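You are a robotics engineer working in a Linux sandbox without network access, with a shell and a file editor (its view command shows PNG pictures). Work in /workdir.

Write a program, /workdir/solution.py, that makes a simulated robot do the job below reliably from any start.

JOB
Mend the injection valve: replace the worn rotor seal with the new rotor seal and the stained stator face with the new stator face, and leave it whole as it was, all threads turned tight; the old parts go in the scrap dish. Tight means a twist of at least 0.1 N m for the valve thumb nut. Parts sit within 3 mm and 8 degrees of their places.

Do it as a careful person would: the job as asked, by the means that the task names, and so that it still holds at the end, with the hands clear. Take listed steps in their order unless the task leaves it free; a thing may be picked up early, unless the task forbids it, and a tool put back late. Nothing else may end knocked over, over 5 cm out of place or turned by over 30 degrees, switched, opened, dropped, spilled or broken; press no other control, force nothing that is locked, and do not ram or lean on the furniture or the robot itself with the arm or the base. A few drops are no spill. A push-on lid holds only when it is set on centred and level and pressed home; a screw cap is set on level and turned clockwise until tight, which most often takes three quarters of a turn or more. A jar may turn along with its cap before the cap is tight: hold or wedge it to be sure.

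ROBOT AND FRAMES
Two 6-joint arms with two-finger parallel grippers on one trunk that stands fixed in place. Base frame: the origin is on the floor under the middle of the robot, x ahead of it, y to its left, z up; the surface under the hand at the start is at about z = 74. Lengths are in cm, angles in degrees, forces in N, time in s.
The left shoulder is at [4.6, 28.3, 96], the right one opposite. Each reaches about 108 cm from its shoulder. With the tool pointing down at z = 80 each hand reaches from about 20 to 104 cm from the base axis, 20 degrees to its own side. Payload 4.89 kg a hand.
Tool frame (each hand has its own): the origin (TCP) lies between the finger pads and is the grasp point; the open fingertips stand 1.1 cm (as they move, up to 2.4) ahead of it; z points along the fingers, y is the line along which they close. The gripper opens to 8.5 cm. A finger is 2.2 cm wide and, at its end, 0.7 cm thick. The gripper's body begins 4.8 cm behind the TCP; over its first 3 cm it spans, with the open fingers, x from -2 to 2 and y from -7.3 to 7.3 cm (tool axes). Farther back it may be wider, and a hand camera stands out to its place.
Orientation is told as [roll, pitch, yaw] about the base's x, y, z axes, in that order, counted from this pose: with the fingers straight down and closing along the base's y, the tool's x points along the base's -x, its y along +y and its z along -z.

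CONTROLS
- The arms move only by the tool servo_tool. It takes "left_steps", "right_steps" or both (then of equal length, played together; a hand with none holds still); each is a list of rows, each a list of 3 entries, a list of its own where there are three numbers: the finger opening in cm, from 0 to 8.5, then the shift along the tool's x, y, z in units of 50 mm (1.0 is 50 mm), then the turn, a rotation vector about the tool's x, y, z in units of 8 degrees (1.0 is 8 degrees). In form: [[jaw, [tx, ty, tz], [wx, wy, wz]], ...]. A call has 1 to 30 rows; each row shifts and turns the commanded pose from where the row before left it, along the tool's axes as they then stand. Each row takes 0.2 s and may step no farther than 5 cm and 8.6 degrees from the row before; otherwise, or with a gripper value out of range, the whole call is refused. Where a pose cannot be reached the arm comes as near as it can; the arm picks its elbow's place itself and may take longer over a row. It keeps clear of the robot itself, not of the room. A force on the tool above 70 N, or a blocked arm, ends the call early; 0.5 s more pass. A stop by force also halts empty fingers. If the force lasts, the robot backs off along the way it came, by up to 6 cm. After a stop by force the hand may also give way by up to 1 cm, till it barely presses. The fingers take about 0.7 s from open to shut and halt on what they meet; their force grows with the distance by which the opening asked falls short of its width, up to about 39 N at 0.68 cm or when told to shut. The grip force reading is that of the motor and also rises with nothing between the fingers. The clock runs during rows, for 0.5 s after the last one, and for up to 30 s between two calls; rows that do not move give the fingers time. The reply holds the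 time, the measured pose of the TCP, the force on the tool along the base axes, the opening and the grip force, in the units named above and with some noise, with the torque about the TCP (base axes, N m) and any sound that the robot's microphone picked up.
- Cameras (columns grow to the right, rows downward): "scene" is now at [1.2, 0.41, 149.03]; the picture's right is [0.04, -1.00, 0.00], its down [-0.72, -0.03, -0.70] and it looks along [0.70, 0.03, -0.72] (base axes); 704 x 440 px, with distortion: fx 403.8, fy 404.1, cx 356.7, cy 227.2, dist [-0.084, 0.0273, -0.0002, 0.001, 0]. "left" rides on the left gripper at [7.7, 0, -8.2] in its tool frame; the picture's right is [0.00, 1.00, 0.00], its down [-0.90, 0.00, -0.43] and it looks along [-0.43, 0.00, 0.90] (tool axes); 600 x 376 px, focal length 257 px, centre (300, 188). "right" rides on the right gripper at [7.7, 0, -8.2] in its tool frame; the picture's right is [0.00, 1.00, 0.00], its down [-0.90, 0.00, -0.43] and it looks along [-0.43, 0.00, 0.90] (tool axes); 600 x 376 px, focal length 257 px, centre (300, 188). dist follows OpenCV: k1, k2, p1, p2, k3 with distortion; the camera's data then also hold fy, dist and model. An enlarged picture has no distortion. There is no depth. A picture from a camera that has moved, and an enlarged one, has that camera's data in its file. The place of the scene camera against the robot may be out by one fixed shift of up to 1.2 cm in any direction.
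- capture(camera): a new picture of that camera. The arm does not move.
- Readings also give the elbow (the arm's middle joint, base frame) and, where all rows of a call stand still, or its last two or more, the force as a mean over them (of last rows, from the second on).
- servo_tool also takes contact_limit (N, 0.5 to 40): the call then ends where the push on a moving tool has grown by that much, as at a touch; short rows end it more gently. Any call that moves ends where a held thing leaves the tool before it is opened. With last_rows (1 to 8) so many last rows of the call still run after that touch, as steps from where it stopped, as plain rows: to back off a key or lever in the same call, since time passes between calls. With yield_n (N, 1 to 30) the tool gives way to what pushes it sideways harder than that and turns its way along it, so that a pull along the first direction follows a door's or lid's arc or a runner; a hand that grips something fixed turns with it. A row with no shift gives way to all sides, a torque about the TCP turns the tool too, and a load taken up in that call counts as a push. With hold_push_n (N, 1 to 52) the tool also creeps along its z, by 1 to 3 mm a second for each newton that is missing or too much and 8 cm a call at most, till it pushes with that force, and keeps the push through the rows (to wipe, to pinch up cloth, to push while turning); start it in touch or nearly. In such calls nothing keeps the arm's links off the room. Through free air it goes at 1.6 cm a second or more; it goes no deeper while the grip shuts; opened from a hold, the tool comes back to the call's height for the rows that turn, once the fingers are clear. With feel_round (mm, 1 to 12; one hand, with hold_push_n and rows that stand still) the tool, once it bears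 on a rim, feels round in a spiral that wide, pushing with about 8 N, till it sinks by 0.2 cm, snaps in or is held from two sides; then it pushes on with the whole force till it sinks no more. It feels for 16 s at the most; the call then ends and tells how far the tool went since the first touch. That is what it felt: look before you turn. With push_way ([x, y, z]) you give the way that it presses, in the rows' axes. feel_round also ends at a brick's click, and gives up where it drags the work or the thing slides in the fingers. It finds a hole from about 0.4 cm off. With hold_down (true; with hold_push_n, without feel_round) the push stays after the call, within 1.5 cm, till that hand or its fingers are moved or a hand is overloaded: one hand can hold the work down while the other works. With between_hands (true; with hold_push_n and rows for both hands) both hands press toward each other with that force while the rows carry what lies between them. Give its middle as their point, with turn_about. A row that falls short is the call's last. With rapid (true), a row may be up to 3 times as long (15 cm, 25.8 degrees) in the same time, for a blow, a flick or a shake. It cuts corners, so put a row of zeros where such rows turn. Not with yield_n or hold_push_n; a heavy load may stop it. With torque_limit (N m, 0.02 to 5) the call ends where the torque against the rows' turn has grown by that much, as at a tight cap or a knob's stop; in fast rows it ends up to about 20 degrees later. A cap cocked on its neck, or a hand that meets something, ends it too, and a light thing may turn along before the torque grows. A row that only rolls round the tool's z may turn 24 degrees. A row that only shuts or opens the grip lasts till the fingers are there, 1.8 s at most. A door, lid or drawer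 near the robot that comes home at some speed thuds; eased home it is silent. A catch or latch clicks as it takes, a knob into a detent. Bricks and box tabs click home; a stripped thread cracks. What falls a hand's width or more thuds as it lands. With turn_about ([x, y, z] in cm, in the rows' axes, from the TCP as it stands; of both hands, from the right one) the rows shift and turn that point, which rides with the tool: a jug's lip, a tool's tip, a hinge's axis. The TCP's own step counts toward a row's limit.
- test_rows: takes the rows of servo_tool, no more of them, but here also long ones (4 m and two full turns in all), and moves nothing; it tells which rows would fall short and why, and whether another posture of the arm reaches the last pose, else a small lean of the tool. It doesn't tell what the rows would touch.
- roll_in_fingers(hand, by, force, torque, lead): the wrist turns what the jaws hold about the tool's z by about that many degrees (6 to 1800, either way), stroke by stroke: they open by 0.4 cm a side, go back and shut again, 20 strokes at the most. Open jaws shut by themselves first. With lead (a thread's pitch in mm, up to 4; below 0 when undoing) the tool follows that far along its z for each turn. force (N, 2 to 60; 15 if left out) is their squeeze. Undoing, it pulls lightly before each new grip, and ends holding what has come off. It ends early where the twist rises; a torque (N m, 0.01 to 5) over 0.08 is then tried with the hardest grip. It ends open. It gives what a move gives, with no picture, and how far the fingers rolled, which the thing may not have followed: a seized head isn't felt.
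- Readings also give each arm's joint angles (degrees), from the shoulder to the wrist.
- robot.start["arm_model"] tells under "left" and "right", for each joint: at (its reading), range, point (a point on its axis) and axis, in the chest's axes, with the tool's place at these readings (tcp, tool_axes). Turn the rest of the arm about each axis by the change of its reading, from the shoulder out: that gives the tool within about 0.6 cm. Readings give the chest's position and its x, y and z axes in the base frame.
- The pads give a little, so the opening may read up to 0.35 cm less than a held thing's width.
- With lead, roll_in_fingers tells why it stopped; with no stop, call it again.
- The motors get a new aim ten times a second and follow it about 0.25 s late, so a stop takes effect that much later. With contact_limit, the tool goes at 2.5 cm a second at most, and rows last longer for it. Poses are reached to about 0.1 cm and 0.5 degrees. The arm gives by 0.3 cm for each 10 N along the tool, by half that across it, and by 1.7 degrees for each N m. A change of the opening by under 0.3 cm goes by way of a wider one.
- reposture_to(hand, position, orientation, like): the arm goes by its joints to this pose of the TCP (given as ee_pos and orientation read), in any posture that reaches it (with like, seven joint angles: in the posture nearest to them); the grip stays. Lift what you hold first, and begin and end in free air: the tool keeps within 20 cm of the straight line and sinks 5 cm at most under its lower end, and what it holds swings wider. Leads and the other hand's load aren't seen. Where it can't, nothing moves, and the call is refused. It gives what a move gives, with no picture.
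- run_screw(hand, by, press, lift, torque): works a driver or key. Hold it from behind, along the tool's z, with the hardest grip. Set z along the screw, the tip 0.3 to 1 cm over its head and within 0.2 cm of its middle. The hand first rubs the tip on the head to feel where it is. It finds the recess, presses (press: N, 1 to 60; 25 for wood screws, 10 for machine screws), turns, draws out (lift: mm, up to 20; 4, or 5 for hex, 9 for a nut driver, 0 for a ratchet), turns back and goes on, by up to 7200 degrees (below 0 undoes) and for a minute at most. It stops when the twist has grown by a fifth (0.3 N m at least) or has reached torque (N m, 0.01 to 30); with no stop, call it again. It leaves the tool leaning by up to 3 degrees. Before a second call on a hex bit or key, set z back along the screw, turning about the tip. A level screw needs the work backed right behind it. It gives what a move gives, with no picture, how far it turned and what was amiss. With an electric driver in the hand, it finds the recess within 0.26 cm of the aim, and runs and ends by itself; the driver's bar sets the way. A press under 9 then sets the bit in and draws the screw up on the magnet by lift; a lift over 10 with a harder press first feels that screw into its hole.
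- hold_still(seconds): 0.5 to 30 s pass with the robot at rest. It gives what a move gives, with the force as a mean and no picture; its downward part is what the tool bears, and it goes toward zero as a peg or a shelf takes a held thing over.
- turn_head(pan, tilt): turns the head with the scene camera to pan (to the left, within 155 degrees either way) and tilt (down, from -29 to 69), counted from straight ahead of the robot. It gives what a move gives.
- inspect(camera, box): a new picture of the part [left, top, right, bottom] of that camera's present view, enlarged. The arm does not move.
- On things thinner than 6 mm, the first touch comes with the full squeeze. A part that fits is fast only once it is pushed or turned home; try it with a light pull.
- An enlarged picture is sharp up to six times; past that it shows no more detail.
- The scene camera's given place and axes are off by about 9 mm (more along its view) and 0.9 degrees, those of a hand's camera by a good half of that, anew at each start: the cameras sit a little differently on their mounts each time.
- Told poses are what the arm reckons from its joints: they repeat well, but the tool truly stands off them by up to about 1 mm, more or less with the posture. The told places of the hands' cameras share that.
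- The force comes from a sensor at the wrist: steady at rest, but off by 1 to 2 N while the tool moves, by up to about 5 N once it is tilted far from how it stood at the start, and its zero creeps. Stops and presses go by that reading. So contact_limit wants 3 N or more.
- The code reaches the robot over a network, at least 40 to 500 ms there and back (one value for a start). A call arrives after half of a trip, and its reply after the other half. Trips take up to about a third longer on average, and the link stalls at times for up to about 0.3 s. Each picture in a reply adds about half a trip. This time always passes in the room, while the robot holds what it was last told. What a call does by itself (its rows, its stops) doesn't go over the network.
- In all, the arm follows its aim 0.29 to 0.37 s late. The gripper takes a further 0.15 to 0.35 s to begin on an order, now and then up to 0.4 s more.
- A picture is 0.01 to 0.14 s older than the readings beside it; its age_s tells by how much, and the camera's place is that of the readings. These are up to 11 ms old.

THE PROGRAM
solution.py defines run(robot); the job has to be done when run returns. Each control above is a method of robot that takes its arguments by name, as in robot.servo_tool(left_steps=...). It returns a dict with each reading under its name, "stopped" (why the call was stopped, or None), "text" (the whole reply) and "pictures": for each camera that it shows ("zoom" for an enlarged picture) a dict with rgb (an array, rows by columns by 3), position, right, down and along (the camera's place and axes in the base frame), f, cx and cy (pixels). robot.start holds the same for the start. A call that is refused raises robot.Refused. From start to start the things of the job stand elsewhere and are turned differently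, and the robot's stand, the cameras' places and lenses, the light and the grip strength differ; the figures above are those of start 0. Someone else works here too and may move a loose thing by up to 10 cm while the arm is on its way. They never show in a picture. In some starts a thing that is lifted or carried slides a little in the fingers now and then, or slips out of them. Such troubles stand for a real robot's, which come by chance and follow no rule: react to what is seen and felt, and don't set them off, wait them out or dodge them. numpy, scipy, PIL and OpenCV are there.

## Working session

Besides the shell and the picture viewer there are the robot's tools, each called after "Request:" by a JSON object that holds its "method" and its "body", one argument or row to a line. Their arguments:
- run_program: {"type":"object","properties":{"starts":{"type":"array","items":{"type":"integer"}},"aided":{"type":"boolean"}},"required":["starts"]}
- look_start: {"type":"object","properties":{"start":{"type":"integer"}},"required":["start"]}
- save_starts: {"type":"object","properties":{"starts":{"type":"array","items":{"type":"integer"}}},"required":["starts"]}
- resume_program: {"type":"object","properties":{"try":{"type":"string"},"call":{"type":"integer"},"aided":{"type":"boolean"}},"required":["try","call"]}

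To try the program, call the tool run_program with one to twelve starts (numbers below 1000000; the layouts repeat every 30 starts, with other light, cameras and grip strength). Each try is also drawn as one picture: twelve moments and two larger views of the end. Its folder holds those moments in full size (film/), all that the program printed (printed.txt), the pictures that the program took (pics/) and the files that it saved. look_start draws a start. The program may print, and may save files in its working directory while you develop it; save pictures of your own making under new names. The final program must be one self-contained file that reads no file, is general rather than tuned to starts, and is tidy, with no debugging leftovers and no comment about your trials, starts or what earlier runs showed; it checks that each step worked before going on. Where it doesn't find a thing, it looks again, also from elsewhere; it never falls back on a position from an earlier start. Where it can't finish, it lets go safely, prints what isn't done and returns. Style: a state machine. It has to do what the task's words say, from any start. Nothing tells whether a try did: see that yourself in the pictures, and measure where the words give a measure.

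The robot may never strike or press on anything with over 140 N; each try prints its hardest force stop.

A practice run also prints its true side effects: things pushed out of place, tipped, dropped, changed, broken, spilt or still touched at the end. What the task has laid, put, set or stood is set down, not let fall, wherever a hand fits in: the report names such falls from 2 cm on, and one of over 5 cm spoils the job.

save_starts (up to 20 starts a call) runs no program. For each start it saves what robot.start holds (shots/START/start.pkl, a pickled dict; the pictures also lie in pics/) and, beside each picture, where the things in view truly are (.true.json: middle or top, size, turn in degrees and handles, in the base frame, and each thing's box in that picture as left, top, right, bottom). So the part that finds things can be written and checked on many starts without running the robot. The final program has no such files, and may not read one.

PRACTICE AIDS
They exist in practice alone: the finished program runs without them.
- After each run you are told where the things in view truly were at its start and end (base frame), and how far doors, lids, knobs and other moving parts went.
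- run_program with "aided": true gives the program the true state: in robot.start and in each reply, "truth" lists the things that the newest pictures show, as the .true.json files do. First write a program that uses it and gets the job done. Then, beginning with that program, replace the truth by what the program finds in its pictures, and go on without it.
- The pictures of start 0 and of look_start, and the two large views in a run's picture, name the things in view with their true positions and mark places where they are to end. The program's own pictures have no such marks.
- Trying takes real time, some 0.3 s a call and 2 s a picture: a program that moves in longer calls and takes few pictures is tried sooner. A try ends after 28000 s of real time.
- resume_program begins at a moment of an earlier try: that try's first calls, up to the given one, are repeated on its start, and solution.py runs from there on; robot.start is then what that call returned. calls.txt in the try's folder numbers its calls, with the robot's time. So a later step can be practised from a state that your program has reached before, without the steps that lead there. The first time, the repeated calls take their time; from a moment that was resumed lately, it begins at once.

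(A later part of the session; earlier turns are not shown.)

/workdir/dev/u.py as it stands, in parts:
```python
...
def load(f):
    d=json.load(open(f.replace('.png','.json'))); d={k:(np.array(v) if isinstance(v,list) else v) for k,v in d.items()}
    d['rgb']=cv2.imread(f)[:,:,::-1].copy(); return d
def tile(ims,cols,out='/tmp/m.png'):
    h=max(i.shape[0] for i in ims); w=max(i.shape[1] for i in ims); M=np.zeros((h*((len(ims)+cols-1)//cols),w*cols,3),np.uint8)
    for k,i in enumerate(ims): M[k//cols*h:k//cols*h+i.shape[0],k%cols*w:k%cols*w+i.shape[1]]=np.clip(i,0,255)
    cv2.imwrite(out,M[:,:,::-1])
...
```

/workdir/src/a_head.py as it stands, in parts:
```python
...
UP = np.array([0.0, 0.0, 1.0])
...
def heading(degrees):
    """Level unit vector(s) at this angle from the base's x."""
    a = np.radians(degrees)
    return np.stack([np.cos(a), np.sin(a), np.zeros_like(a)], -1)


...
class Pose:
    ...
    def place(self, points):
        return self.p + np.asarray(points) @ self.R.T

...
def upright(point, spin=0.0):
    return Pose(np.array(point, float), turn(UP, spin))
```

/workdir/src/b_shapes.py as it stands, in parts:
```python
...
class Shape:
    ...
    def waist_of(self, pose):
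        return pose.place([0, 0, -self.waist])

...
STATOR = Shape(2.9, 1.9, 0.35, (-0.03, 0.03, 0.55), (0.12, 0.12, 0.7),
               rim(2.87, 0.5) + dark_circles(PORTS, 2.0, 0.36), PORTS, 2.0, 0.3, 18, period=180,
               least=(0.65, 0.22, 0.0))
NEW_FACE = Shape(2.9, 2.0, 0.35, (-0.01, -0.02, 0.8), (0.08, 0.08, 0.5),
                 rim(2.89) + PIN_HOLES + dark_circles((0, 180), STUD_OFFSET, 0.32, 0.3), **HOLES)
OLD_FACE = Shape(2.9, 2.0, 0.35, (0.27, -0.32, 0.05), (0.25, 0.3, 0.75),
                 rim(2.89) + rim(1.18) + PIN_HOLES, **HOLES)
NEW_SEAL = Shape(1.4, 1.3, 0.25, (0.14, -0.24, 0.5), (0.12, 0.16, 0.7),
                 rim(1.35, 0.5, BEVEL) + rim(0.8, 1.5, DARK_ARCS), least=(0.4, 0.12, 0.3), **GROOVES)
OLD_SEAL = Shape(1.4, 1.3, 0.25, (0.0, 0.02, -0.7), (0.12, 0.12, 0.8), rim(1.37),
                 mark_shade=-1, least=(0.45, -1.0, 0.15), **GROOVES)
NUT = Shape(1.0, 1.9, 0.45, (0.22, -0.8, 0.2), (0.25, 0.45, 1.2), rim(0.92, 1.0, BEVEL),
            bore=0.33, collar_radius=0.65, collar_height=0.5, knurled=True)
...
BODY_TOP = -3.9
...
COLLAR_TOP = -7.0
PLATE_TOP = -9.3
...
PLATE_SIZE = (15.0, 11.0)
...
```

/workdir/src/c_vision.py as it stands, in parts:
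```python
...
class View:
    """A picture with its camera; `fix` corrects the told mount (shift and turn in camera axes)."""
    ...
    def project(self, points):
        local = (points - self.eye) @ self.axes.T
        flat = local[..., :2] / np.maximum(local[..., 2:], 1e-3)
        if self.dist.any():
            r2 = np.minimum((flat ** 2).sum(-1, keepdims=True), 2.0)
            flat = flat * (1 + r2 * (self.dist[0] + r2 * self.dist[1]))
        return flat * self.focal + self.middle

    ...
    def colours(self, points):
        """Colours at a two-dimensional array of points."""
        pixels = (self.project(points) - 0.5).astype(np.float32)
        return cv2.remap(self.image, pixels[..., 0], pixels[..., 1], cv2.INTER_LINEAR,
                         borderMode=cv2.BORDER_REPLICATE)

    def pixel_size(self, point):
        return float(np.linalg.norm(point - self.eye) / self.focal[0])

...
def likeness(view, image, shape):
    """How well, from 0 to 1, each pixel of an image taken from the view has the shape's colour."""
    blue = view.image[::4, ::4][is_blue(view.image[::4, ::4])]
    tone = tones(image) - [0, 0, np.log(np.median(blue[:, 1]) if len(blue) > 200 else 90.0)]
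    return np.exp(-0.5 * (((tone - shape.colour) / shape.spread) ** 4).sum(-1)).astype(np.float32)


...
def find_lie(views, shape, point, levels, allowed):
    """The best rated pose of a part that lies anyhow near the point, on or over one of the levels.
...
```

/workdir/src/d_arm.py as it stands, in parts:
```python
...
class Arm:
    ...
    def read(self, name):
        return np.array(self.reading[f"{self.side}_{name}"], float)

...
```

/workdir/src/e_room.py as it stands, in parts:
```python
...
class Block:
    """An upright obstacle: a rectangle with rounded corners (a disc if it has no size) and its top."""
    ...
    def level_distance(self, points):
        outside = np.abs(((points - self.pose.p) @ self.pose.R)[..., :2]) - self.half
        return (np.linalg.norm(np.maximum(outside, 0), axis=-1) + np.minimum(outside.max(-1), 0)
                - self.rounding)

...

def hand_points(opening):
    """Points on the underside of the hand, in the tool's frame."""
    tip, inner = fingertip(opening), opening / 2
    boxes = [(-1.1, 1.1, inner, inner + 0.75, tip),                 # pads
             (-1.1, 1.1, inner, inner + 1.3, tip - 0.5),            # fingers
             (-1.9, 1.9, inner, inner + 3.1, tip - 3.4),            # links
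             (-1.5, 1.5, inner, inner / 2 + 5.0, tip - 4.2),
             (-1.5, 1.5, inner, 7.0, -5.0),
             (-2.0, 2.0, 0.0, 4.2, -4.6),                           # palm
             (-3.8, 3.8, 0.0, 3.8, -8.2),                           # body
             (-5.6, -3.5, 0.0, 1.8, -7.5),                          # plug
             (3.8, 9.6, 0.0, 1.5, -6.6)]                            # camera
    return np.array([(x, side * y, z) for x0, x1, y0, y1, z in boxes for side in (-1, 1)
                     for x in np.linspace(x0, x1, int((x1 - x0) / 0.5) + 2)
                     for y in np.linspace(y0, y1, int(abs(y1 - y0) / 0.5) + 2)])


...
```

```bash
cd /workdir; cat dev/common.py; cat dev/p_drop.py; cat dev/sum.sh; cat dev/sub.py; cat dev/lie_test.py; cat dev/u.py; ls runs
```

```text
import pickle
class Probe(Mender):
    n = 0
    def truth(self, part, near):
        r = self.robot.capture(camera="scene")
        key = {"first thumb nut": "valve thumb nut", "second thumb nut": "valve thumb nut", "stator": "valve stator"}.get(part.name, part.name)
        ts = [t for t in r.get("truth", []) if t["name"] == key and "centre" in t]
        return min(ts, key=lambda t: apart(t["centre"], near), default=None)
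    def photograph(self, part, point, tag):
        arm = self.choose_arm(part, point)
        if arm is None: return
        self.use(arm)
        level = self.ground(point)
        guess = at_height(point, level + part.shape.height)
        height = self.cruise if apart(point, self.valve.p) < 17 else self.floor + 9
        pics, truths = [], []
        for wrist in (0, -120, 120):
            eye = (tool_down(at_height(point, height), arm.plane(point) + wrist) @ arm.mount).p
            if level > self.floor + 3 or not self.behind_valve(eye, guess):
                self.hover(arm, point, height, wrist)
                pics.append(arm.zoom(guess, part.shape.radius + 4.5).picture)
        t = self.truth(part, point)
        levels = sorted({self.ground(point + away * heading(angle)) for away in (0, 3) for angle in range(0, 360, 45)})
        self.n += 1
        pickle.dump(dict(name=part.name, tag=tag, pics=pics, fix=arm.fix, guess=guess, levels=levels, truth=t), open("s%02d.pkl" % self.n, "wb"))
        log("PHOTO", self.n, part.name, tag, t)

class Drop(Probe):
    def take_stock(self):
        super().take_stock()
        self.rng = np.random.default_rng(int(abs(self.robot.start["left_ee_pos"][0]) * 1000))
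        self.steps = [(p, "loose2") for p in (self.new_seal, self.new_face, *self.nuts, self.stator, self.old_face, self.old_seal)]
        return self.next_step
    def serves(self, arm, place, part):
        return True if isinstance(place, str) and place == "loose2" else super().serves(arm, place, part)
    def lay_aside(self): return self.deliver()
    def deliver(self):
        arm, part, shape, rng = self.arm, self.part, self.part.shape, self.rng
        for _ in range(200):
            d, a = rng.uniform(4.5, 15), rng.uniform(70, 290)
            p = at_height(self.valve.p + d * heading(a), self.cruise)
            lean = rng.choice([0, 0, rng.uniform(-30, 50)])
            tool = tool_around(p, np.zeros(3), arm.plane(p) + rng.uniform(-100, 100), lean)
            if arm.reaches(raised(tool, 0.5)) and all(b.level_distance(p) > shape.radius for b in self.lying_about(part)): break
        arm.travel(tool, self.cruise)
        arm.let_go(2.0)
        self.robot.hold_still(seconds=2)
        self.park(arm)
        pics = [v.picture for v in self.tray_views()]
        t = self.truth(part, p)
        log("DROP", part.name, "at", np.round(p - self.valve.p, 1), "lean", round(lean), "->", t and (np.round(np.array(t["centre"]) - at_height(self.valve.p, 0), 1), t["tilt"]))
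        part.where, part.pose = "loose", None
        self.leads_in([View(q, self.scene_fix) for q in pics], part)
        if t:
            part.pose = shape.lying(np.array(t["centre"]), UP)
            self.photograph(part, np.array(t["centre"]) + np.append(rng.uniform(-1.5, 1.5, 2), 0), "drop")
        self.steps.pop(0)
        return self.next_step
    def check_dish(self): return self.finish
    def give_up(self, t): log("GIVE UP", t)
def run(robot):
    Drop(robot).run()
#!/bin/bash
for f in runs/$1_*/log.txt; do echo "== $f"; awk '/^STATE/{st=$2} /  twist/{s=$0; sub(/.*rolled: /,"",s); printf "T%s:%d%s ", $2, s, (/rose to/?"":"!")} st=="fit" && /eased/{printf "%s ", $3} /^SETBACK/{printf "<%s> ", substr($0,9)} /nut stands/{printf "@%s ", $4}' $f; echo; done
def sub(f, a, b):
    f='/workdir/src/'+f
    s=open(f).read(); assert s.count(a)==1, (f, a, s.count(a)); open(f,'w').write(s.replace(a,b))
def between(f, a, b, new):
    f='/workdir/src/'+f
    s=open(f).read(); assert s.count(a)==1, (f,a,s.count(a)); i=s.index(a); j=s.index(b,i+len(a)); open(f,'w').write(s[:i]+new+s[j:])
exec(open('/workdir/dev/u.py').read())
import sys, multiprocessing as mp
def log(*a): pass
SH={'new rotor seal':NEW_SEAL,'new stator face':NEW_FACE,'stator':STATOR,'stained stator face':OLD_FACE,'worn rotor seal':OLD_SEAL}
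def one(f):
    cv2.setNumThreads(1)
    d=pickle.load(open(f,'rb')); shape=SH.get(d['name'],NUT); t=d['truth']
    if not t: return None
    views=[View(p,d['fix']) for p in d['pics']]
    t0=time.time(); pose,r=FIND(views,shape,d); dt=time.time()-t0
    if pose is None: return f,'%s %-8s NONE true tilt %d r %.2f'%(f[5:].replace('_start','/'),d['name'][:8],t['tilt'],r),None,True
    c=pose.p-shape.height/2*pose.R[:,2]; e=c-t['centre']
    te=abs(pose.tilt-t['tilt'])
    if shape is not NUT and (not SIGN or 60<t['tilt']<120): te=min(te,abs(180-pose.tilt-t['tilt']))
    ims=[]
    for v in views[:2]:
        im=np.ascontiguousarray(v.image.astype(np.uint8))
        for rad,z in ((shape.radius,0),(shape.radius,-2*shape.waist),(shape.collar_radius,-shape.height)):
            if rad: cv2.polylines(im,[v.project(pose.place(rad*heading(np.arange(0,360,10.))+z*UP)).astype(np.int32)],True,(255,0,255) if z==0 else (0,255,0),1)
        cc=v.project(np.array(t['centre'])); rr=int((shape.radius*1.3+1.2)/v.pixel_size(d['guess']))
        ims.append(cv2.resize(cv2.getRectSubPix(im,(2*rr,2*rr),tuple(cc)),(200,200),interpolation=cv2.INTER_AREA))
    bad=np.linalg.norm(e)>0.35 or te>9
    im=np.vstack(ims); cv2.putText(im,f[5:].replace('_start','/'),(2,12),0,0.45,(255,255,0),1)
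    return f,'%s %-8s err %s tilt %.0f/%d r %.2f n%d %.1fs'%(f[5:].replace('_start','/'),d['name'][:8],np.round(e,1),pose.tilt,t['tilt'],r,len(views),dt),im,bad
SIGN=False
def ok(d): return lambda w: np.linalg.norm((w-d['truth']['centre'])[:,:2],axis=1)<(1.4 if 'nut' in d['name'] else 99)
def FIND(views,shape,d): return find_lie(views,shape,d['guess'],d['levels'],ok(d))
if len(sys.argv)>1:
    SIGN=True
    def FIND(views,shape,d): return lie_in(views,shape,d['guess'],d['levels'],ok(d)),0
if __name__=='__main__':
    fs=sorted(glob.glob('runs/01[56]_*/s*.pkl'))
    res=[r for r in mp.Pool().map(one,fs) if r]
    for f,l,im,bad in res:
        if bad: print(l)
    good=[l for f,l,im,bad in res if not bad]
    print(len(good),'good of',len(res)); print(sorted(float(l.split(' r ')[1][:4]) for l in good)); print(good[0])
    ims=[im for f,l,im,bad in res if bad and im is not None][:18]
    if ims: tile(ims,9)
import json, glob, pickle, time
exec(''.join(open(f).read() for f in sorted(glob.glob('/workdir/src/[a-c]_*.py'))))
def load(f):
    d=json.load(open(f.replace('.png','.json'))); d={k:(np.array(v) if isinstance(v,list) else v) for k,v in d.items()}
    d['rgb']=cv2.imread(f)[:,:,::-1].copy(); return d
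def tile(ims,cols,out='/tmp/m.png'):
    h=max(i.shape[0] for i in ims); w=max(i.shape[1] for i in ims); M=np.zeros((h*((len(ims)+cols-1)//cols),w*cols,3),np.uint8)
    for k,i in enumerate(ims): M[k//cols*h:k//cols*h+i.shape[0],k%cols*w:k%cols*w+i.shape[1]]=np.clip(i,0,255)
    cv2.imwrite(out,M[:,:,::-1])
def draw(v,shape,pose,im=None,col=(255,0,255)):
    im=np.ascontiguousarray(v.image.astype(np.uint8)) if im is None else im
    for x,y,z,r,_,_ in shape.circles:
        for u in v.project(pose.place([x,y,z]+r*heading(np.arange(0,360,10.)))): cv2.circle(im,(int(u[0]),int(u[1])),1,col,-1)
    return im
002_start0
003_start0
004_start0
005_start0
006_start0
007_start1
007_start10
007_start12
007_start4
007_start7
007_start8
008_start0
008_start4
008_start8
009_start0
009_start4
009_start8
010_start8
011_start8
012_start0
013_start0
014_start1
014_start10
014_start11
014_start12
014_start2
014_start3
014_start4
014_start5
014_start6
014_start7
014_start8
014_start9
015_start12
015_start2
015_start4
016_start0
016_start1
016_start13
016_start14
016_start3
016_start5
016_start6
016_start9
017_start0
017_start1
017_start10
017_start11
017_start2
017_start3
017_start4
017_start5
017_start6
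017_start7
017_start8
017_start9
018_start10
018_start12
018_start13
018_start14
018_start2
018_start3
018_start8
018_start9
019_start10
019_start12
019_start9
020_start10
020_start9
021_start33
021_start36
021_start37
021_start38
021_start39
021_start40
021_start42
021_start44
```

```bash
cd /workdir; grep -n -E "SETBACK|STATE|lie|leads|look|awkward" runs/021_start37/log.txt | sed -n '75,135p' | cut -c1-220; dev/sum.sh 021
```

```text
370:STATE pick_up new stator face right
375:  look [77.31 13.25 76.57] off [0.02 0.05 0.  ] spin -3.0 tilt 0.0 share 0.95 marks 0.46 like 0.84
381:STATE deliver new stator face right
382:STATE fit new stator face right
384:SETBACK the new stator face slipped out
386:STATE next_step new stator face right
387:STATE approach new stator face right
391:  look [72.33 -9.93 78.17] off [-0.22 -3.89  0.  ] spin 73.7 tilt 0.0 share 0.34 marks 0.37 like 0.17
392:  look [ 74.34 -10.11  78.17] off [ 1.79 -4.07  0.  ] spin 22.1 tilt 0.0 share 0.28 marks 0.16 like 0.21
393:  look [73.33 -9.42 78.17] off [ 0.78 -3.38  0.  ] spin 70.0 tilt 0.0 share 0.24 marks 0.13 like 0.19
396:  look [72.   -9.74 78.17] off [-0.54 -3.7   0.  ] spin 56.1 tilt 0.0 share 0.21 marks 0.11 like 0.21
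397:  look [72.18 -8.38 78.17] off [-0.36 -2.34  0.  ] spin 68.4 tilt 0.0 share 0.14 marks 0.14 like 0.16
398:  look [68.9  -4.44 78.17] off [-3.64  1.6   0.  ] spin -58.8 tilt 0.0 share 0.06 marks 0.06 like 0.00
401:  look [70.35 -9.22 78.17] off [-2.2  -3.18  0.  ] spin -68.9 tilt 0.0 share 0.23 marks 0.38 like 0.26
402:  look [ 70.98 -10.12  78.17] off [-1.57 -4.08  0.  ] spin 99.9 tilt 0.0 share 0.35 marks 0.14 like 0.29
403:  look [69.76 -9.97 78.17] off [-2.78 -3.93  0.  ] spin -26.1 tilt 0.0 share 0.23 marks 0.19 like 0.26
404:  lie [ 71.62 -10.11  81.58] [ 0.01 -0.16 -0.99] rating 1.08
405:  look [ 71.41 -10.03  82.58] off [-0.21  0.08  0.  ] spin 77.4 tilt 0.0 share 0.22 marks 0.30 like 0.24
406:  look [ 71.11 -10.56  82.58] off [-0.52 -0.45  0.  ] spin 83.9 tilt 0.0 share 0.17 marks 0.20 like 0.24
407:  look [ 71.97 -10.36  82.58] off [ 0.35 -0.25  0.  ] spin -62.7 tilt 0.0 share 0.20 marks 0.12 like 0.23
408:  look [71.66 -9.57 82.58] off [0.03 0.54 0.  ] spin 86.5 tilt 0.0 share 0.26 marks 0.06 like 0.40
409:  look [ 72.09 -10.61  82.58] off [ 0.46 -0.5   0.  ] spin -8.7 tilt 0.0 share 0.00 marks 0.16 like 0.31
410:  look [ 71.31 -10.4   82.58] off [-0.31 -0.29  0.  ] spin 90.6 tilt 0.0 share 0.00 marks 0.08 like 0.33
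411:  look [ 71.82 -10.1   82.58] off [0.2  0.01 0.  ] spin -91.5 tilt 0.0 share 0.26 marks 0.40 like 0.36
412:  look [ 71.13 -10.62  82.58] off [-0.5  -0.51  0.  ] spin 3.6 tilt 0.0 share 0.19 marks 0.27 like 0.28
413:  look [71.12 -9.97 82.58] off [-0.5   0.14  0.  ] spin -26.5 tilt 0.0 share 0.14 marks 0.15 like 0.29
414:STATE found new stator face right
415:  look [ 71.93 -10.08  83.23] off [ 0.28 -0.04 -0.34] spin 90.6 tilt 17.0 share 0.36 marks 0.32 like 0.43
416:  look [ 72.83 -10.76  84.59] off [ 1.18 -0.72  1.03] spin 108.6 tilt 14.7 share 0.23 marks 0.22 like 0.36
417:  look [ 71.   -10.16  83.78] off [-0.65 -0.11  0.21] spin 102.8 tilt 13.4 share 0.13 marks 0.26 like 0.21
418:STATE pick_up new stator face right
419:  awkward [(np.float64(0.59), 75, 0, (7.199999999999999, 5.8)), (np.float64(0.59), -105, 0, (7.199999999999999, 5.8))]
427:STATE deliver new stator face right
428:STATE stand_up new stator face right
433:    .r t531 n9 c5 [64.81, -23.52, 82.18] [-2.9, 0.4, 94.9] e [0.4  0.12 4.88] F [-4.5, 1.3, -14.3] Mz -0.05 w 5.68 stopped in row 2 (right hand): the force on the tool changed by as much as was asked; the commanded p
434:SETBACK the new stator face did not come to rest
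435:STATE next_step new stator face right
436:STATE deliver new stator face right
437:STATE stand_up new stator face right
445:    .r t541 n7 c5 [70.41, 10.95, 81.12] [-0.4, 2.8, 119.7] e [0.1  0.08 3.82] F [-0.5, -0.3, -16.6] Mz 0.12 w 5.68 stopped in row 2 (right hand): the force on the tool changed by as much as was asked; the commanded p
446:SETBACK the new stator face did not come to rest
447:STATE next_step new stator face right
448:STATE deliver new stator face right
449:STATE stand_up new stator face right
456:    .r t551 n8 c5 [58.59, -11.5, 81.34] [0.8, 1.9, 152.3] e [0.23 0.17 4.04] F [-0.3, 0.5, -18.2] Mz 0.0 w 5.68 stopped in row 2 (right hand): the force on the tool changed by as much as was asked; the commanded pose
457:SETBACK the new stator face did not come to rest
458:STATE next_step new stator face right
459:STATE deliver new stator face right
460:STATE stand_up new stator face right
468:    .r t560 n8 c5 [64.0, -25.07, 81.41] [-4.3, 2.3, 92.7] e [0.08 0.07 4.11] F [-3.3, 0.5, -15.4] Mz -0.05 w 5.68 stopped in row 3 (right hand): the force on the tool changed by as much as was asked; the commanded po
469:SETBACK the new stator face did not come to rest
470:STATE next_step new stator face right
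471:STATE deliver new stator face right
472:STATE stand_up new stator face right
481:    .r t569 n9 c5 [70.89, 11.12, 82.0] [0.0, 1.3, 119.9] e [0.08 0.25 4.7 ] F [-0.4, 1.4, -16.9] Mz 0.06 w 5.73 stopped in row 1 (right hand): the force on the tool changed by as much as was asked; the commanded pose
482:SETBACK the new stator face did not come to rest
483:STATE next_step new stator face right
484:STATE deliver new stator face right
485:STATE stand_up new stator face right
492:    .r t577 n7 c5 [59.94, 16.85, 81.21] [-0.1, 0.1, 127.9] e [0.14 0.01 3.91] F [1.0, -1.9, -19.0] Mz 0.04 w 5.68 stopped in row 2 (right hand): the force on the tool changed by as much as was asked; the commanded po
493:SETBACK the new stator face did not come to rest
== runs/021_start33/log.txt
0.02 -0.05 -0.03 0.62 T0.25:48 @-0.01 0.62 T0.25:8 @0.0 
== runs/021_start36/log.txt
-0.03 -0.04 0.03 0.61 T0.25:20 @0.01 0.58 T0.25:8 @-0.02 
== runs/021_start37/log.txt
-0.01 <the new stator face is not where it was> <the new stator face slipped out> <the new stator face did not come to rest> <the new stator face did not come to rest> <the new stator face did not come to rest> <the new stator face did not come to rest> <the new stator face did not come to rest> <the new stator face did not come to rest> <the new stator face did not come to rest> <the new stator face did not come to rest> <the new stator face did not come to rest> 
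== runs/021_start38/log.txt
-0.01 -0.01 0.02 0.58 T0.25:16 @-0.03 0.61 T0.25:9 @-0.02 
== runs/021_start39/log.txt
-0.01 <the new stator face has slid in the fingers> -0.03 0.03 0.61 T0.25:135! T0.2:0 @-0.01 0.61 T0.25:135! T0.2:16 @-0.01 
== runs/021_start40/log.txt
-0.01 -0.02 0.01 0.64 T0.25:19 @-0.05 0.59 T0.25:0 @-0.03 
== runs/021_start42/log.txt
-0.03 -0.06 -0.04 0.61 T0.25:115 @0.02 0.62 T0.25:135! T0.2:0 @0.01 
== runs/021_start44/log.txt
0.01 -0.06 -0.05 0.62 T0.25:135! T0.2:57 @0.02 0.63 T0.25:19 @0.02 
```

```bash
cd /workdir; awk '/STATE screw_on second/{f=1} f' runs/021_start40/log.txt | tail -40 | cut -c1-330
```

```text
  screw 0.1 False [-0.04 -0.09  0.02]
    .l t854 n14  [81.49, 3.0, 88.43] [-0.1, 0.0, 131.7] e [-0.    0.01  0.06] F [-0.2, 0.2, -1.0] Mz 0.01 w 2.89
    .l t855 n1  [81.5, 3.01, 88.42] [-0.1, -0.1, 131.6] e [0.   0.01 0.02] F [-0.2, 0.0, -1.2] Mz 0.01 w 2.89
    .l t857 n1  [81.47, 2.99, 88.42] [0.0, -0.1, 131.6] e [-0.03 -0.01  0.01] F [-1.4, -1.0, -0.9] Mz 0.0 w 1.98
    .l t858 n1  [81.47, 2.99, 88.42] [-0.1, -0.1, 131.6] e [-0.03 -0.01  0.13] F [-0.6, -0.4, 1.0] Mz 0.0 w 1.98
    .l t861 n13 t0.12 [81.47, 2.96, 88.33] [0.0, -0.1, -168.4] e [-0.03 -0.04  0.04] F [0.9, -3.1, 0.1] Mz 0.03 w 1.98
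  screw 0.02 False [0.03 0.01 0.03]
    .l t865 n14  [81.47, 2.99, 88.29] [0.0, 0.0, 131.6] e [-0.03 -0.01  0.  ] F [-0.3, 0.3, -0.9] Mz 0.02 w 2.93
    .l t866 n1  [81.48, 2.99, 88.3] [0.0, 0.0, 131.5] e [-0.02 -0.01 -0.02] F [0.0, 0.2, -0.9] Mz 0.03 w 2.93
    .l t868 n1  [81.47, 2.98, 88.3] [0.0, 0.0, 131.5] e [-0.02 -0.01 -0.02] F [-0.6, -0.3, -1.1] Mz 0.02 w 1.98
    .l t869 n1  [81.47, 2.98, 88.3] [0.0, 0.0, 131.5] e [-0.02 -0.01  0.1 ] F [-0.4, 0.0, 1.0] Mz 0.02 w 1.98
    .l t871 n13 t0.12 [81.5, 2.98, 88.25] [0.1, 0.2, 56.7] e [ 0.01 -0.01  0.05] F [0.0, -0.4, -0.3] Mz -0.16 w 1.98 stopped in row 6 (left hand): the torque grew by the amount asked; the commanded pose is now the measured one
  screw 0.0 True [-0.07 -0.02 -0.16]
    .l t873 n5  [81.5, 2.98, 88.26] [-0.1, 0.2, -17.0] e [0.   0.   0.01] F [-0.3, -0.3, -1.1] Mz 0.02 w 2.93
    .l t874 n1  [81.5, 2.98, 88.26] [-0.1, 0.2, -16.9] e [ 0.   -0.02 -0.04] F [-0.2, -0.3, -1.3] Mz 0.0 w 2.93
    .l t875 n1  [81.47, 2.98, 88.38] [0.1, -0.3, -17.4] e [-0.03 -0.02  0.08] F [0.0, -0.1, -0.8] Mz 0.02 w 2.93
    .l t876 n1  [81.5, 2.99, 88.26] [0.1, -0.3, -17.9] e [ 0.   -0.01 -0.04] F [-0.1, 0.3, -1.3] Mz 0.0 w 2.93
  twist 0.25 ['time: 890.2', 'fingers rolled: 0.0', 'strokes: 2', 'stopped: the twist at the wrist rose to the torque asked for']
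    .l t892 n1  [81.51, 2.97, 88.3] [-0.1, -0.1, -35.0] e [0. 0. 0.] F [-0.2, 0.1, -0.8] Mz 0.02 w 3.31
    .l t893 n2  [81.5, 2.98, 90.64] [-0.1, -0.1, -35.0] e [-0.01  0.01  0.04] F [-0.5, 0.4, -1.3] Mz 0.0 w 3.31
    .l t895 n1  [81.48, 2.97, 90.94] [-0.1, -0.1, -35.0] e [-0.02 -0.03 -0.01] F [-0.5, 0.1, -1.0] Mz -0.01 w 0.0
    .l t899 n24 c3 [81.47, 2.95, 89.72] [-0.1, -0.1, -35.0] e [-0.03 -0.05  1.17] F [-0.2, -0.2, 0.2] Mz 0.04 w 0.0 stopped in row 16 (left hand): the force on the tool changed by as much as was asked; the commanded pose now lies on the row's line, as far along as t
    .l t900 n1  [81.48, 3.0, 90.9] [-0.1, -0.1, -35.0] e [ 0.01  0.05 -0.02] F [-0.4, -0.1, -1.1] Mz 0.01 w 0.0
  nut stands at -0.03
    .l t902 n3  [81.53, 5.17, 90.93] [0.2, 0.1, -16.6] e [0.02 0.07 0.03] F [-0.2, -0.4, -1.0] Mz 0.02 w 8.51
      TRUE valve stator [81.5, 5.1, 84.5] -90.0 0
      TRUE valve thumb nut [81.5, 2.9, 86.4] 168.0 0
  look [81.51  5.09 85.4 ] off [ 0.01 -0.    0.  ] spin 89.8 tilt 0.2 share 0.86 marks 0.33 like 0.55
  bore 0.00
STATE next_step second thumb nut left
STATE check_dish second thumb nut left
    .l t908 n20  [41.97, 45.0, 103.1] [-0.1, 0.0, 0.0] e [-0.03  0.    0.1 ] F [-0.5, 0.1, -1.2] Mz 0.01 w 8.51
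    .r t913 n19  [85.77, -14.29, 92.72] [0.0, 0.0, 10.0] e [-0.16  0.17 -0.18] F [0.4, 1.0, 0.0] Mz 0.02 w 8.51
  dish [(array([ 86. , -14.5,  76.6]), 90.1)] was [ 85.9 -14.5  76.6]
  look [ 85.94 -15.82  76.9 ] off [ 0.04  0.06 -0.  ] spin 127.0 tilt 0.2 share 1.00 marks 0.48 like 0.90
  bore -0.92
  look [ 85.91 -10.44  76.2 ] off [-0.02  0.01  0.  ] spin 52.8 tilt 0.0 share 0.98 marks 0.12 like 0.97
  bore 0.01
STATE finish second thumb nut right
    .r t921 n19  [42.1, -45.17, 102.75] [0.3, 0.2, 0.3] e [ 0.1  -0.17 -0.25] F [-0.4, 1.2, 0.3] Mz 0.02 w 8.51
```

```bash
cd /workdir; ls runs/021_start40; for d in runs/021_* runs/018_* runs/020_* runs/019_*; do echo "== $d: $(grep 'TRUE valve thumb nut' $d/log.txt | grep ' 86.[345]\]' | awk '{printf "(%s %s) ", $6, $8}')"; done
```

```text
calls.txt
film
film.png
log.txt
pics
printed.txt
solution.py
== runs/021_start33: (-7.9, -90.0) (-12.1, -90.0) (-7.9, 107.0) (-7.9, 108.0) (-12.1, 115.0) 
== runs/021_start36: (7.1, -90.0) (2.9, -90.0) (7.1, 112.0) (7.1, 113.0) (2.9, 117.0) 
== runs/021_start37: (-7.9, -90.0) (-12.1, -90.0) 
== runs/021_start38: (-2.9, -90.0) (-7.1, -90.0) (-2.9, 114.0) (-7.1, 118.0) 
== runs/021_start39: (-7.9, -90.0) (-12.1, -90.0) (-7.9, 121.0) (-12.1, 85.0) 
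== runs/021_start40: (7.1, -90.0) (2.9, -90.0) (7.1, 114.0) (2.9, 168.0) 
== runs/021_start42: (-2.9, -90.0) (-7.1, -90.0) (-2.9, 118.0) (-7.1, 115.0) 
== runs/021_start44: (-7.9, -90.0) (-12.1, -90.0) (-7.9, 106.0) (-12.1, 46.0) 
== runs/018_start10: (7.1, -90.0) (2.9, -90.0) (7.2, 112.0) (7.2, 113.0) (3.0, 115.0) 
== runs/018_start12: (-2.9, -90.0) (-7.1, -90.0) (-7.2, -90.0) (-3.1, 113.0) (-3.1, 113.0) (-7.3, 117.0) 
== runs/018_start13: (7.1, -90.0) (2.9, -90.0) (7.2, 111.0) (7.3, 112.0) (3.1, 122.0) 
== runs/018_start14: (-7.9, -90.0) (-12.1, -90.0) (-7.7, 117.0) (-11.9, 96.0) 
== runs/018_start2: (7.1, -90.0) (2.9, -90.0) (7.0, 114.0) (2.8, 114.0) 
== runs/018_start3: (-7.9, -90.0) (-12.1, -90.0) (-7.7, 114.0) (-7.7, 115.0) (-11.9, 122.0) 
== runs/018_start8: (-2.9, -90.0) (-7.1, -90.0) (-7.1, -90.0) (-2.9, 70.0) (-2.9, 71.0) (-7.1, 83.0) 
== runs/018_start9: (-7.9, -90.0) (-12.1, -90.0) (-12.0, -90.0) (-7.7, 122.0) (-7.7, 122.0) (-11.9, 98.0) 
== runs/020_start10: (7.1, -90.0) (2.9, -90.0) 
== runs/020_start9: (-7.9, -90.0) (-12.1, -90.0) 
== runs/019_start10: (7.1, -90.0) (2.9, -90.0) 
== runs/019_start12: (-2.9, -90.0) (-7.1, -90.0) 
== runs/019_start9: (-7.9, -90.0) (-12.1, -90.0) 
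```

```bash
cd /workdir; for s in 40 44 36; do echo "== $s"; awk '/^STATE/{st=$2" "$3; if ($3=="second" && ($2=="lay_aside"||$2=="pick_up"||$2=="fit")) print} /TRUE valve thumb nut/ && (st~/second/){print}' runs/021_start$s/log.txt | cut -c1-120; done; cat runs/021_start40/printed.txt | tail -20
```

```text
== 40
      TRUE valve thumb nut [72.0, 5.1, 75.5] 153.0 0
STATE lay_aside second thumb nut left
      TRUE valve thumb nut [81.5, 2.9, 89.0] 151.0 0
      TRUE valve thumb nut [71.8, 0.1, 78.5] 109.0 0
STATE pick_up second thumb nut left
      TRUE valve thumb nut [71.8, 0.1, 75.6] 109.0 0
STATE fit second thumb nut left
      TRUE valve thumb nut [81.5, 2.9, 88.9] -165.0 1
      TRUE valve thumb nut [81.5, 2.9, 86.4] 168.0 0
== 44
      TRUE valve thumb nut [66.7, -9.5, 75.5] 119.0 0
STATE lay_aside second thumb nut right
      TRUE valve thumb nut [76.4, -12.0, 89.1] 149.0 1
      TRUE valve thumb nut [66.6, -14.4, 78.5] 77.0 0
STATE pick_up second thumb nut right
      TRUE valve thumb nut [66.5, -14.5, 75.6] 77.0 1
STATE fit second thumb nut right
      TRUE valve thumb nut [76.5, -12.1, 88.9] 75.0 1
      TRUE valve thumb nut [76.5, -12.1, 86.4] 46.0 0
== 36
      TRUE valve thumb nut [61.8, 4.6, 75.5] 153.0 0
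STATE lay_aside second thumb nut left
      TRUE valve thumb nut [71.5, 2.9, 89.0] 148.0 0
      TRUE valve thumb nut [71.4, 2.9, 89.0] 148.0 0
      TRUE valve thumb nut [61.7, 10.1, 78.5] 108.0 0
STATE pick_up second thumb nut left
      TRUE valve thumb nut [61.8, 10.1, 75.6] 109.0 0
STATE fit second thumb nut left
      TRUE valve thumb nut [71.5, 7.1, 86.4] 113.0 0
      TRUE valve thumb nut [71.5, 2.8, 88.8] 148.0 0
      TRUE valve thumb nut [71.5, 2.9, 86.4] 117.0 0
The valve is mended.
```

```bash
cd /workdir; ls runs/021_start37/pics | sed -n '1,400p' | grep png | tail -62 | head -40 | tr '\n' ' '; grep -n -E "inspect" runs/021_start37/calls.txt | tail -48 | head -30 | cut -c1-100; cat mont.py
```

```text
155_zoom.png 164_zoom.png 166_zoom.png 215_zoom.png 216_zoom.png 220_zoom.png 229_zoom.png 241_zoom.png 242_zoom.png 243_zoom.png 247_zoom.png 255_zoom.png 263_zoom.png 265_right.png 270_zoom.png 277_right.png 279_zoom.png 283_zoom.png 290_zoom.png 292_right.png 296_zoom.png 304_right.png 306_zoom.png 309_zoom.png 314_zoom.png 319_zoom.png 324_zoom.png 339_zoom.png 343_zoom.png 348_zoom.png 354_zoom.png 359_zoom.png 363_zoom.png 365_zoom.png 366_zoom.png 370_zoom.png 376_zoom.png 380_zoom.png 389_zoom.png 393_zoom.png 211:211 323.9 s inspect
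218:218 333.7 s inspect
226:226 345.8 s inspect
232:232 352.4 s inspect
241:241 363.8 s inspect
245:245 369.1 s inspect
251:251 378.9 s inspect
257:257 387.5 s inspect
266:266 398.6 s inspect
269:269 402.2 s inspect
274:274 407.6 s inspect
278:278 412.2 s inspect
283:283 419.6 s inspect
297:297 436.8 s inspect
301:301 441.7 s inspect
306:306 446.9 s inspect
312:312 453.2 s inspect
316:316 457.1 s inspect
320:320 462.1 s inspect
322:322 468.6 s inspect
323:323 468.7 s inspect
327:327 477.1 s inspect
332:332 481.9 s inspect
336:336 487.6 s inspect
345:345 500.2 s inspect
349:349 504.2 s inspect
353:353 509.2 s inspect
355:355 512.5 s inspect
363:363 526.0 s inspect
364:364 526.1 s inspect
import sys
from PIL import Image, ImageDraw
out=sys.argv[1]; cols=int(sys.argv[2]); sc=float(sys.argv[3]); fs=sys.argv[4:]
ims=[Image.open(f).convert('RGB') for f in fs]
ims=[i.resize((int(i.width*sc),int(i.height*sc)),Image.LANCZOS) for i in ims]
w=max(i.width for i in ims); h=max(i.height for i in ims)
M=Image.new('RGB',(w*cols,h*((len(ims)+cols-1)//cols)))
for k,i in enumerate(ims):
    ImageDraw.Draw(i).text((3,3),'/'.join(fs[k].split('/')[-3:]),fill=(255,0,255))
    M.paste(i,(k%cols*w,k//cols*h))
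M.save(out)
```

```bash
cd /workdir; for f in runs/01[478]_*/log.txt runs/021*/log.txt; do awk -v f=$f '/^STATE/{st=$0} /^    \./{last=$0} /^SETBACK.*(slipped|slid)/{print f, "|", st, "|", $0, "|", substr(last,1,60)}' $f; done | sed 's/runs\///; s/log.txt//' ; echo; for f in runs/01[478]_*/log.txt runs/021*/log.txt; do awk -v f=$f '/^STATE/{st=$2} st=="lift_off" && /stopped in/{print f, substr($0,1,150)}' $f; done | head -20
```

```text
014_start4/ | STATE fit first thumb nut left | SETBACK the first thumb nut slipped out |     .l t465 n6  [71.14, 4.52, 90.96] [0.0, -0.1, 102.3] e [-
014_start7/ | STATE fit first thumb nut right | SETBACK the first thumb nut slipped out |     .r t549 n5  [61.35, -15.69, 90.95] [0.1, 0.0, 125.7] e [
017_start0/ | STATE lay_aside first thumb nut left | SETBACK the first thumb nut slipped out |     .l t193 n4  [66.48, -0.79, 80.38] [0.1, -0.1, 134.9] e [
017_start0/ | STATE pick_up stator right | SETBACK the stator slipped out |     .r t552 n10  [68.31, -14.3, 88.67] [0.0, -0.1, 7.5] e [ 
017_start3/ | STATE lay_aside stator right | SETBACK the stator slipped out |     .r t372 n4  [66.31, 4.81, 91.11] [-0.2, 0.1, 7.5] e [-0.
017_start4/ | STATE lay_aside first thumb nut left | SETBACK the first thumb nut slipped out |     .l t169 n4  [71.18, 5.06, 80.38] [0.1, 0.1, 127.5] e [0.
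017_start4/ | STATE fit new stator face left | SETBACK the new stator face slipped out |     .l t521 n13  [77.95, 15.8, 90.87] [-0.2, 0.3, -59.2] e [
017_start5/ | STATE lift_off stator left | SETBACK the stator slipped out |     .l t302 n11 c20 [71.65, 10.04, 90.56] [0.0, -0.1, 0.3] e
017_start5/ | STATE pick_up stator left | SETBACK the stator slipped out |     .l t510 n10  [64.59, -3.17, 87.06] [0.1, -0.3, -45.1] e 
018_start3/ | STATE pick_up new rotor seal right | SETBACK the new rotor seal slipped out |     .r t522 n10  [59.47, 1.76, 86.44] [0.1, -0.3, -15.2] e [
018_start9/ | STATE pick_up stator right | SETBACK the stator slipped out |     .r t488 n10  [55.39, -0.36, 85.05] [0.1, -0.2, 30.0] e [
021_start37/ | STATE fit new stator face right | SETBACK the new stator face slipped out |     .r t493 n11  [72.49, -6.17, 90.84] [0.1, 0.0, -42.6] e [
021_start39/ | STATE fit new stator face right | SETBACK the new stator face has slid in the fingers |     .r t499 n1  [66.52, -9.93, 90.1] [0.1, 0.0, 62.1] e [ 0.

runs/017_start5/log.txt     .l t302 n11 c20 [71.65, 10.04, 90.56] [0.0, -0.1, 0.3] e [ 0.09  0.01 -0.38] F [0.2, -0.2, -0.9] Mz 0.0 w 0.0 stopped in row 11 (left hand): the h
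```

```bash
cd /workdir; python mont.py /tmp/m.png 3 0.62 runs/021_start37/pics/{343,348,354,359,363,365}_zoom.png; sed -n '381,391p' runs/021_start37/log.txt | cut -c1-300
```

```text
STATE deliver new stator face right
STATE fit new stator face right
    .r t493 n11  [72.49, -6.17, 90.84] [0.1, 0.0, -42.6] e [ 0.86  3.85 -0.13] F [-0.2, -0.1, 1.0] Mz 0.0 w 0.0 heard: thud stopped in row 11 (right hand): the held thing left the tool; the commanded pose is now the measured one
SETBACK the new stator face slipped out
    .r t497 n1  [72.52, -6.02, 90.79] [0.2, 0.0, -42.2] e [0. 0. 0.] F [0.1, -0.8, 0.2] Mz -0.02 w 6.49
STATE next_step new stator face right
STATE approach new stator face right
    .r t498 n3  [72.51, -6.03, 90.8] [0.2, 0.0, 18.2] e [-0.01 -0.01  0.01] F [-0.4, -0.4, 0.2] Mz -0.02 w 8.51
    .r t499 n1  [72.49, -6.06, 90.99] [0.2, 0.0, 18.1] e [-0.05 -0.02  0.02] F [0.0, -0.1, -0.2] Mz -0.03 w 8.51
      TRUE new stator face [74.8, 2.4, 75.6] -47.0 0
  look [72.33 -9.93 78.17] off [-0.22 -3.89  0.  ] spin 73.7 tilt 0.0 share 0.34 marks 0.37 like 0.17
```

View /tmp/m.png

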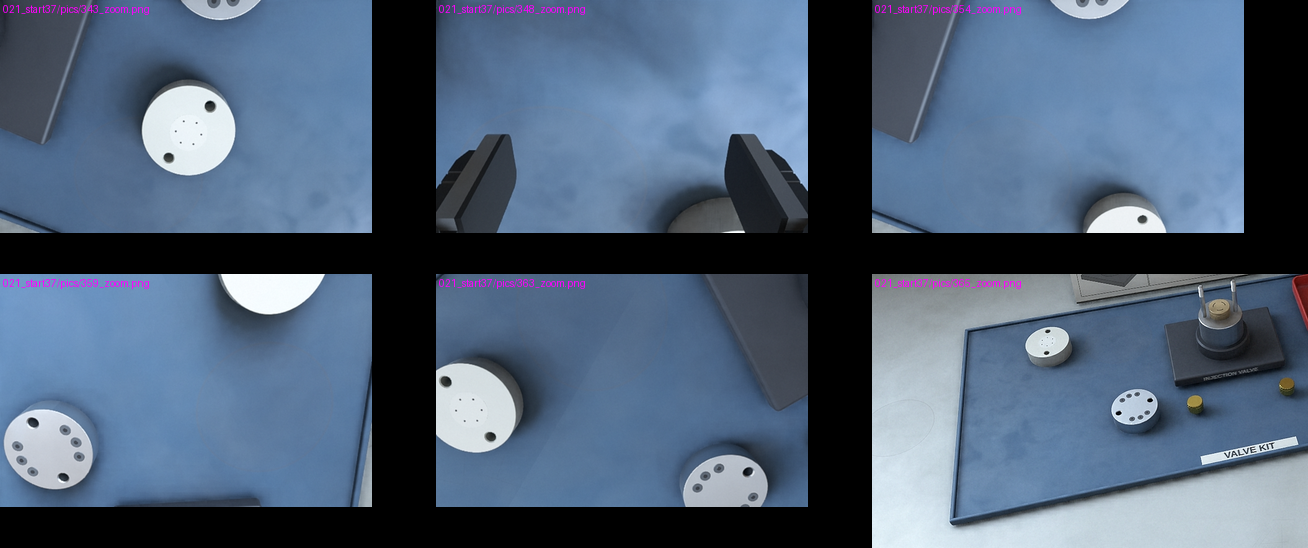

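```bash
cd /workdir; cat > dev/neg_test.py <<'E'
exec(open('/workdir/dev/u.py').read())
exec(open('/workdir/src/e_room.py').read().split('def hand_points')[0])
import sys, re, os, multiprocessing as mp
def log(*a): pass
SH={'new rotor seal':NEW_SEAL,'new stator face':NEW_FACE,'stator':STATOR,'stained stator face':OLD_FACE,'worn rotor seal':OLD_SEAL,'nut':NUT}
def valve_of(f):
    l=[l for l in open(os.path.dirname(f)+'/log.txt') if l.startswith('  fix')][-1]
    m=re.findall(r'\[([^\]]*)\]',l); return upright([float(x) for x in m[2].split()], float(l.split(']')[-1].split()[0]))
def known(f):
    out={}; n=int(f[-6:-4])
    for l in open(os.path.dirname(f)+'/log.txt'):
        if l.startswith('PHOTO') and int(l.split()[1])<=n and '{' in l:
            t=eval(l[l.index('{'):]); out[l.split(' drop')[0].split(' ',2)[2] if ' drop' in l else t['name']]=t
    return out
def one(a):
    f,name,mode=a
    cv2.setNumThreads(1)
    d=pickle.load(open(f,'rb')); t=d['truth']; shape=SH[name]; true=SH.get(d['name'],NUT)
    if not t or shape is true: return None
    V=valve_of(f); top=V.p[2]+{'stator':-1.9,'stained stator face':BODY_TOP,'worn rotor seal':BODY_TOP}.get(d['name'],0)
    blocks=[Block(V,top,rounding=3.0),Block(V,V.p[2]+COLLAR_TOP,rounding=4.0),Block(V,V.p[2]+PLATE_TOP,np.divide(PLATE_SIZE,2))]
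    if mode=='known':
        blocks+=[Block(upright(k['centre']),k['centre'][2]+1,rounding=SH.get(n,NUT).radius) for n,k in known(f).items()]
        if d['name'] in ('stained stator face',): blocks.append(Block(V,top+1.3,rounding=1.4))
    m=shape.waist-0.2
    ok=lambda w: np.all([(b.level_distance(w)>m)|(w[:,2]>b.top+m) for b in blocks],0)
    views=[View(p,d['fix']) for p in d['pics']]
    pose,r=find_lie(views,shape,d['guess'],d['levels'],ok)
    like=COLOUR(views,shape,pose)
    ims=[]
    for v in views[:2]:
        im=np.ascontiguousarray(v.image.astype(np.uint8))
        for rad,z in ((shape.radius,0),(shape.radius,-2*shape.waist),(shape.collar_radius,-shape.height)):
            if rad: cv2.polylines(im,[v.project(pose.place(rad*heading(np.arange(0,360,10.))+z*UP)).astype(np.int32)],True,(255,0,255) if z==0 else (0,255,0),1)
        cc=v.project(shape.waist_of(pose)); rr=int((shape.radius*1.3+1.2)/v.pixel_size(d['guess']))
        ims.append(cv2.resize(cv2.getRectSubPix(im,(2*rr,2*rr),tuple(np.clip(cc,0,[599,375]))),(150,150),interpolation=cv2.INTER_AREA))
    im=np.vstack((ims*2)[:2]); cv2.putText(im,'%s %.2f %.2f'%(name[:9],r,like),(2,12),0,0.45,(255,255,0),1)
    return r,like,f,name,d['name'],len(views),im
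def COLOUR(views,shape,pose):
    pts=shape.waist_of(pose)+np.random.default_rng(0).uniform(-1,1,(20,20,3))*[shape.radius*0.55,shape.radius*0.55,shape.waist*0.8]@pose.R.T
    return float(np.mean([likeness(v,v.colours(pts),shape).mean() for v in views]))
if __name__=='__main__':
    fs=sorted(glob.glob('runs/016_*/s*.pkl'))
    res=[r for r in mp.Pool().map(one,[(f,n,sys.argv[1]) for f in fs for n in SH]) if r]
    res.sort(key=lambda r:-r[0]); print(len(res))
    for n in SH: print(n,[(round(r[0],2),round(r[1],2),r[5]) for r in res if r[3]==n][:8])
    tile([r[-1] for r in res[:24]],12)
E
nproc; time python dev/neg_test.py known
```

```text
2
280
new rotor seal [(0.35, 0.06, 3), (0.35, 0.18, 3), (0.35, 0.12, 3), (0.34, 0.05, 2), (0.33, 0.06, 3), (0.32, 0.09, 3), (0.3, 0.04, 3), (0.28, 0.03, 3)]
new stator face [(1.02, 0.84, 3), (1.01, 0.88, 3), (1.0, 0.89, 3), (0.65, 0.48, 3), (0.65, 0.48, 3), (0.62, 0.0, 3), (0.62, 0.38, 3), (0.59, 0.46, 3)]
stator [(1.15, 0.96, 3), (1.13, 0.97, 3), (1.12, 0.96, 3), (1.05, 0.95, 3), (1.03, 0.81, 3), (0.91, 0.87, 3), (0.9, 0.93, 3), (0.68, 0.47, 3)]
stained stator face [(0.8, 0.3, 3), (0.77, 0.33, 3), (0.74, 0.24, 3), (0.74, 0.28, 3), (0.72, 0.21, 3), (0.72, 0.14, 3), (0.69, 0.4, 3), (0.69, 0.12, 3)]
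worn rotor seal [(0.7, 0.75, 2), (0.69, 0.75, 2), (0.64, 1.0, 3), (0.61, 0.96, 3), (0.58, 0.75, 2), (0.58, 0.85, 3), (0.58, 0.81, 3), (0.57, 0.96, 3)]
nut [(0.46, 0.92, 3), (0.38, 0.7, 3), (0.28, 0.85, 3), (0.09, 0.42, 3), (0.09, 0.4, 3), (-0.03, 0.0, 2), (-0.13, 0.14, 3), (-0.2, 0.0, 3)]
real	4m6.290s
user	7m43.714s
sys	0m19.236s
```

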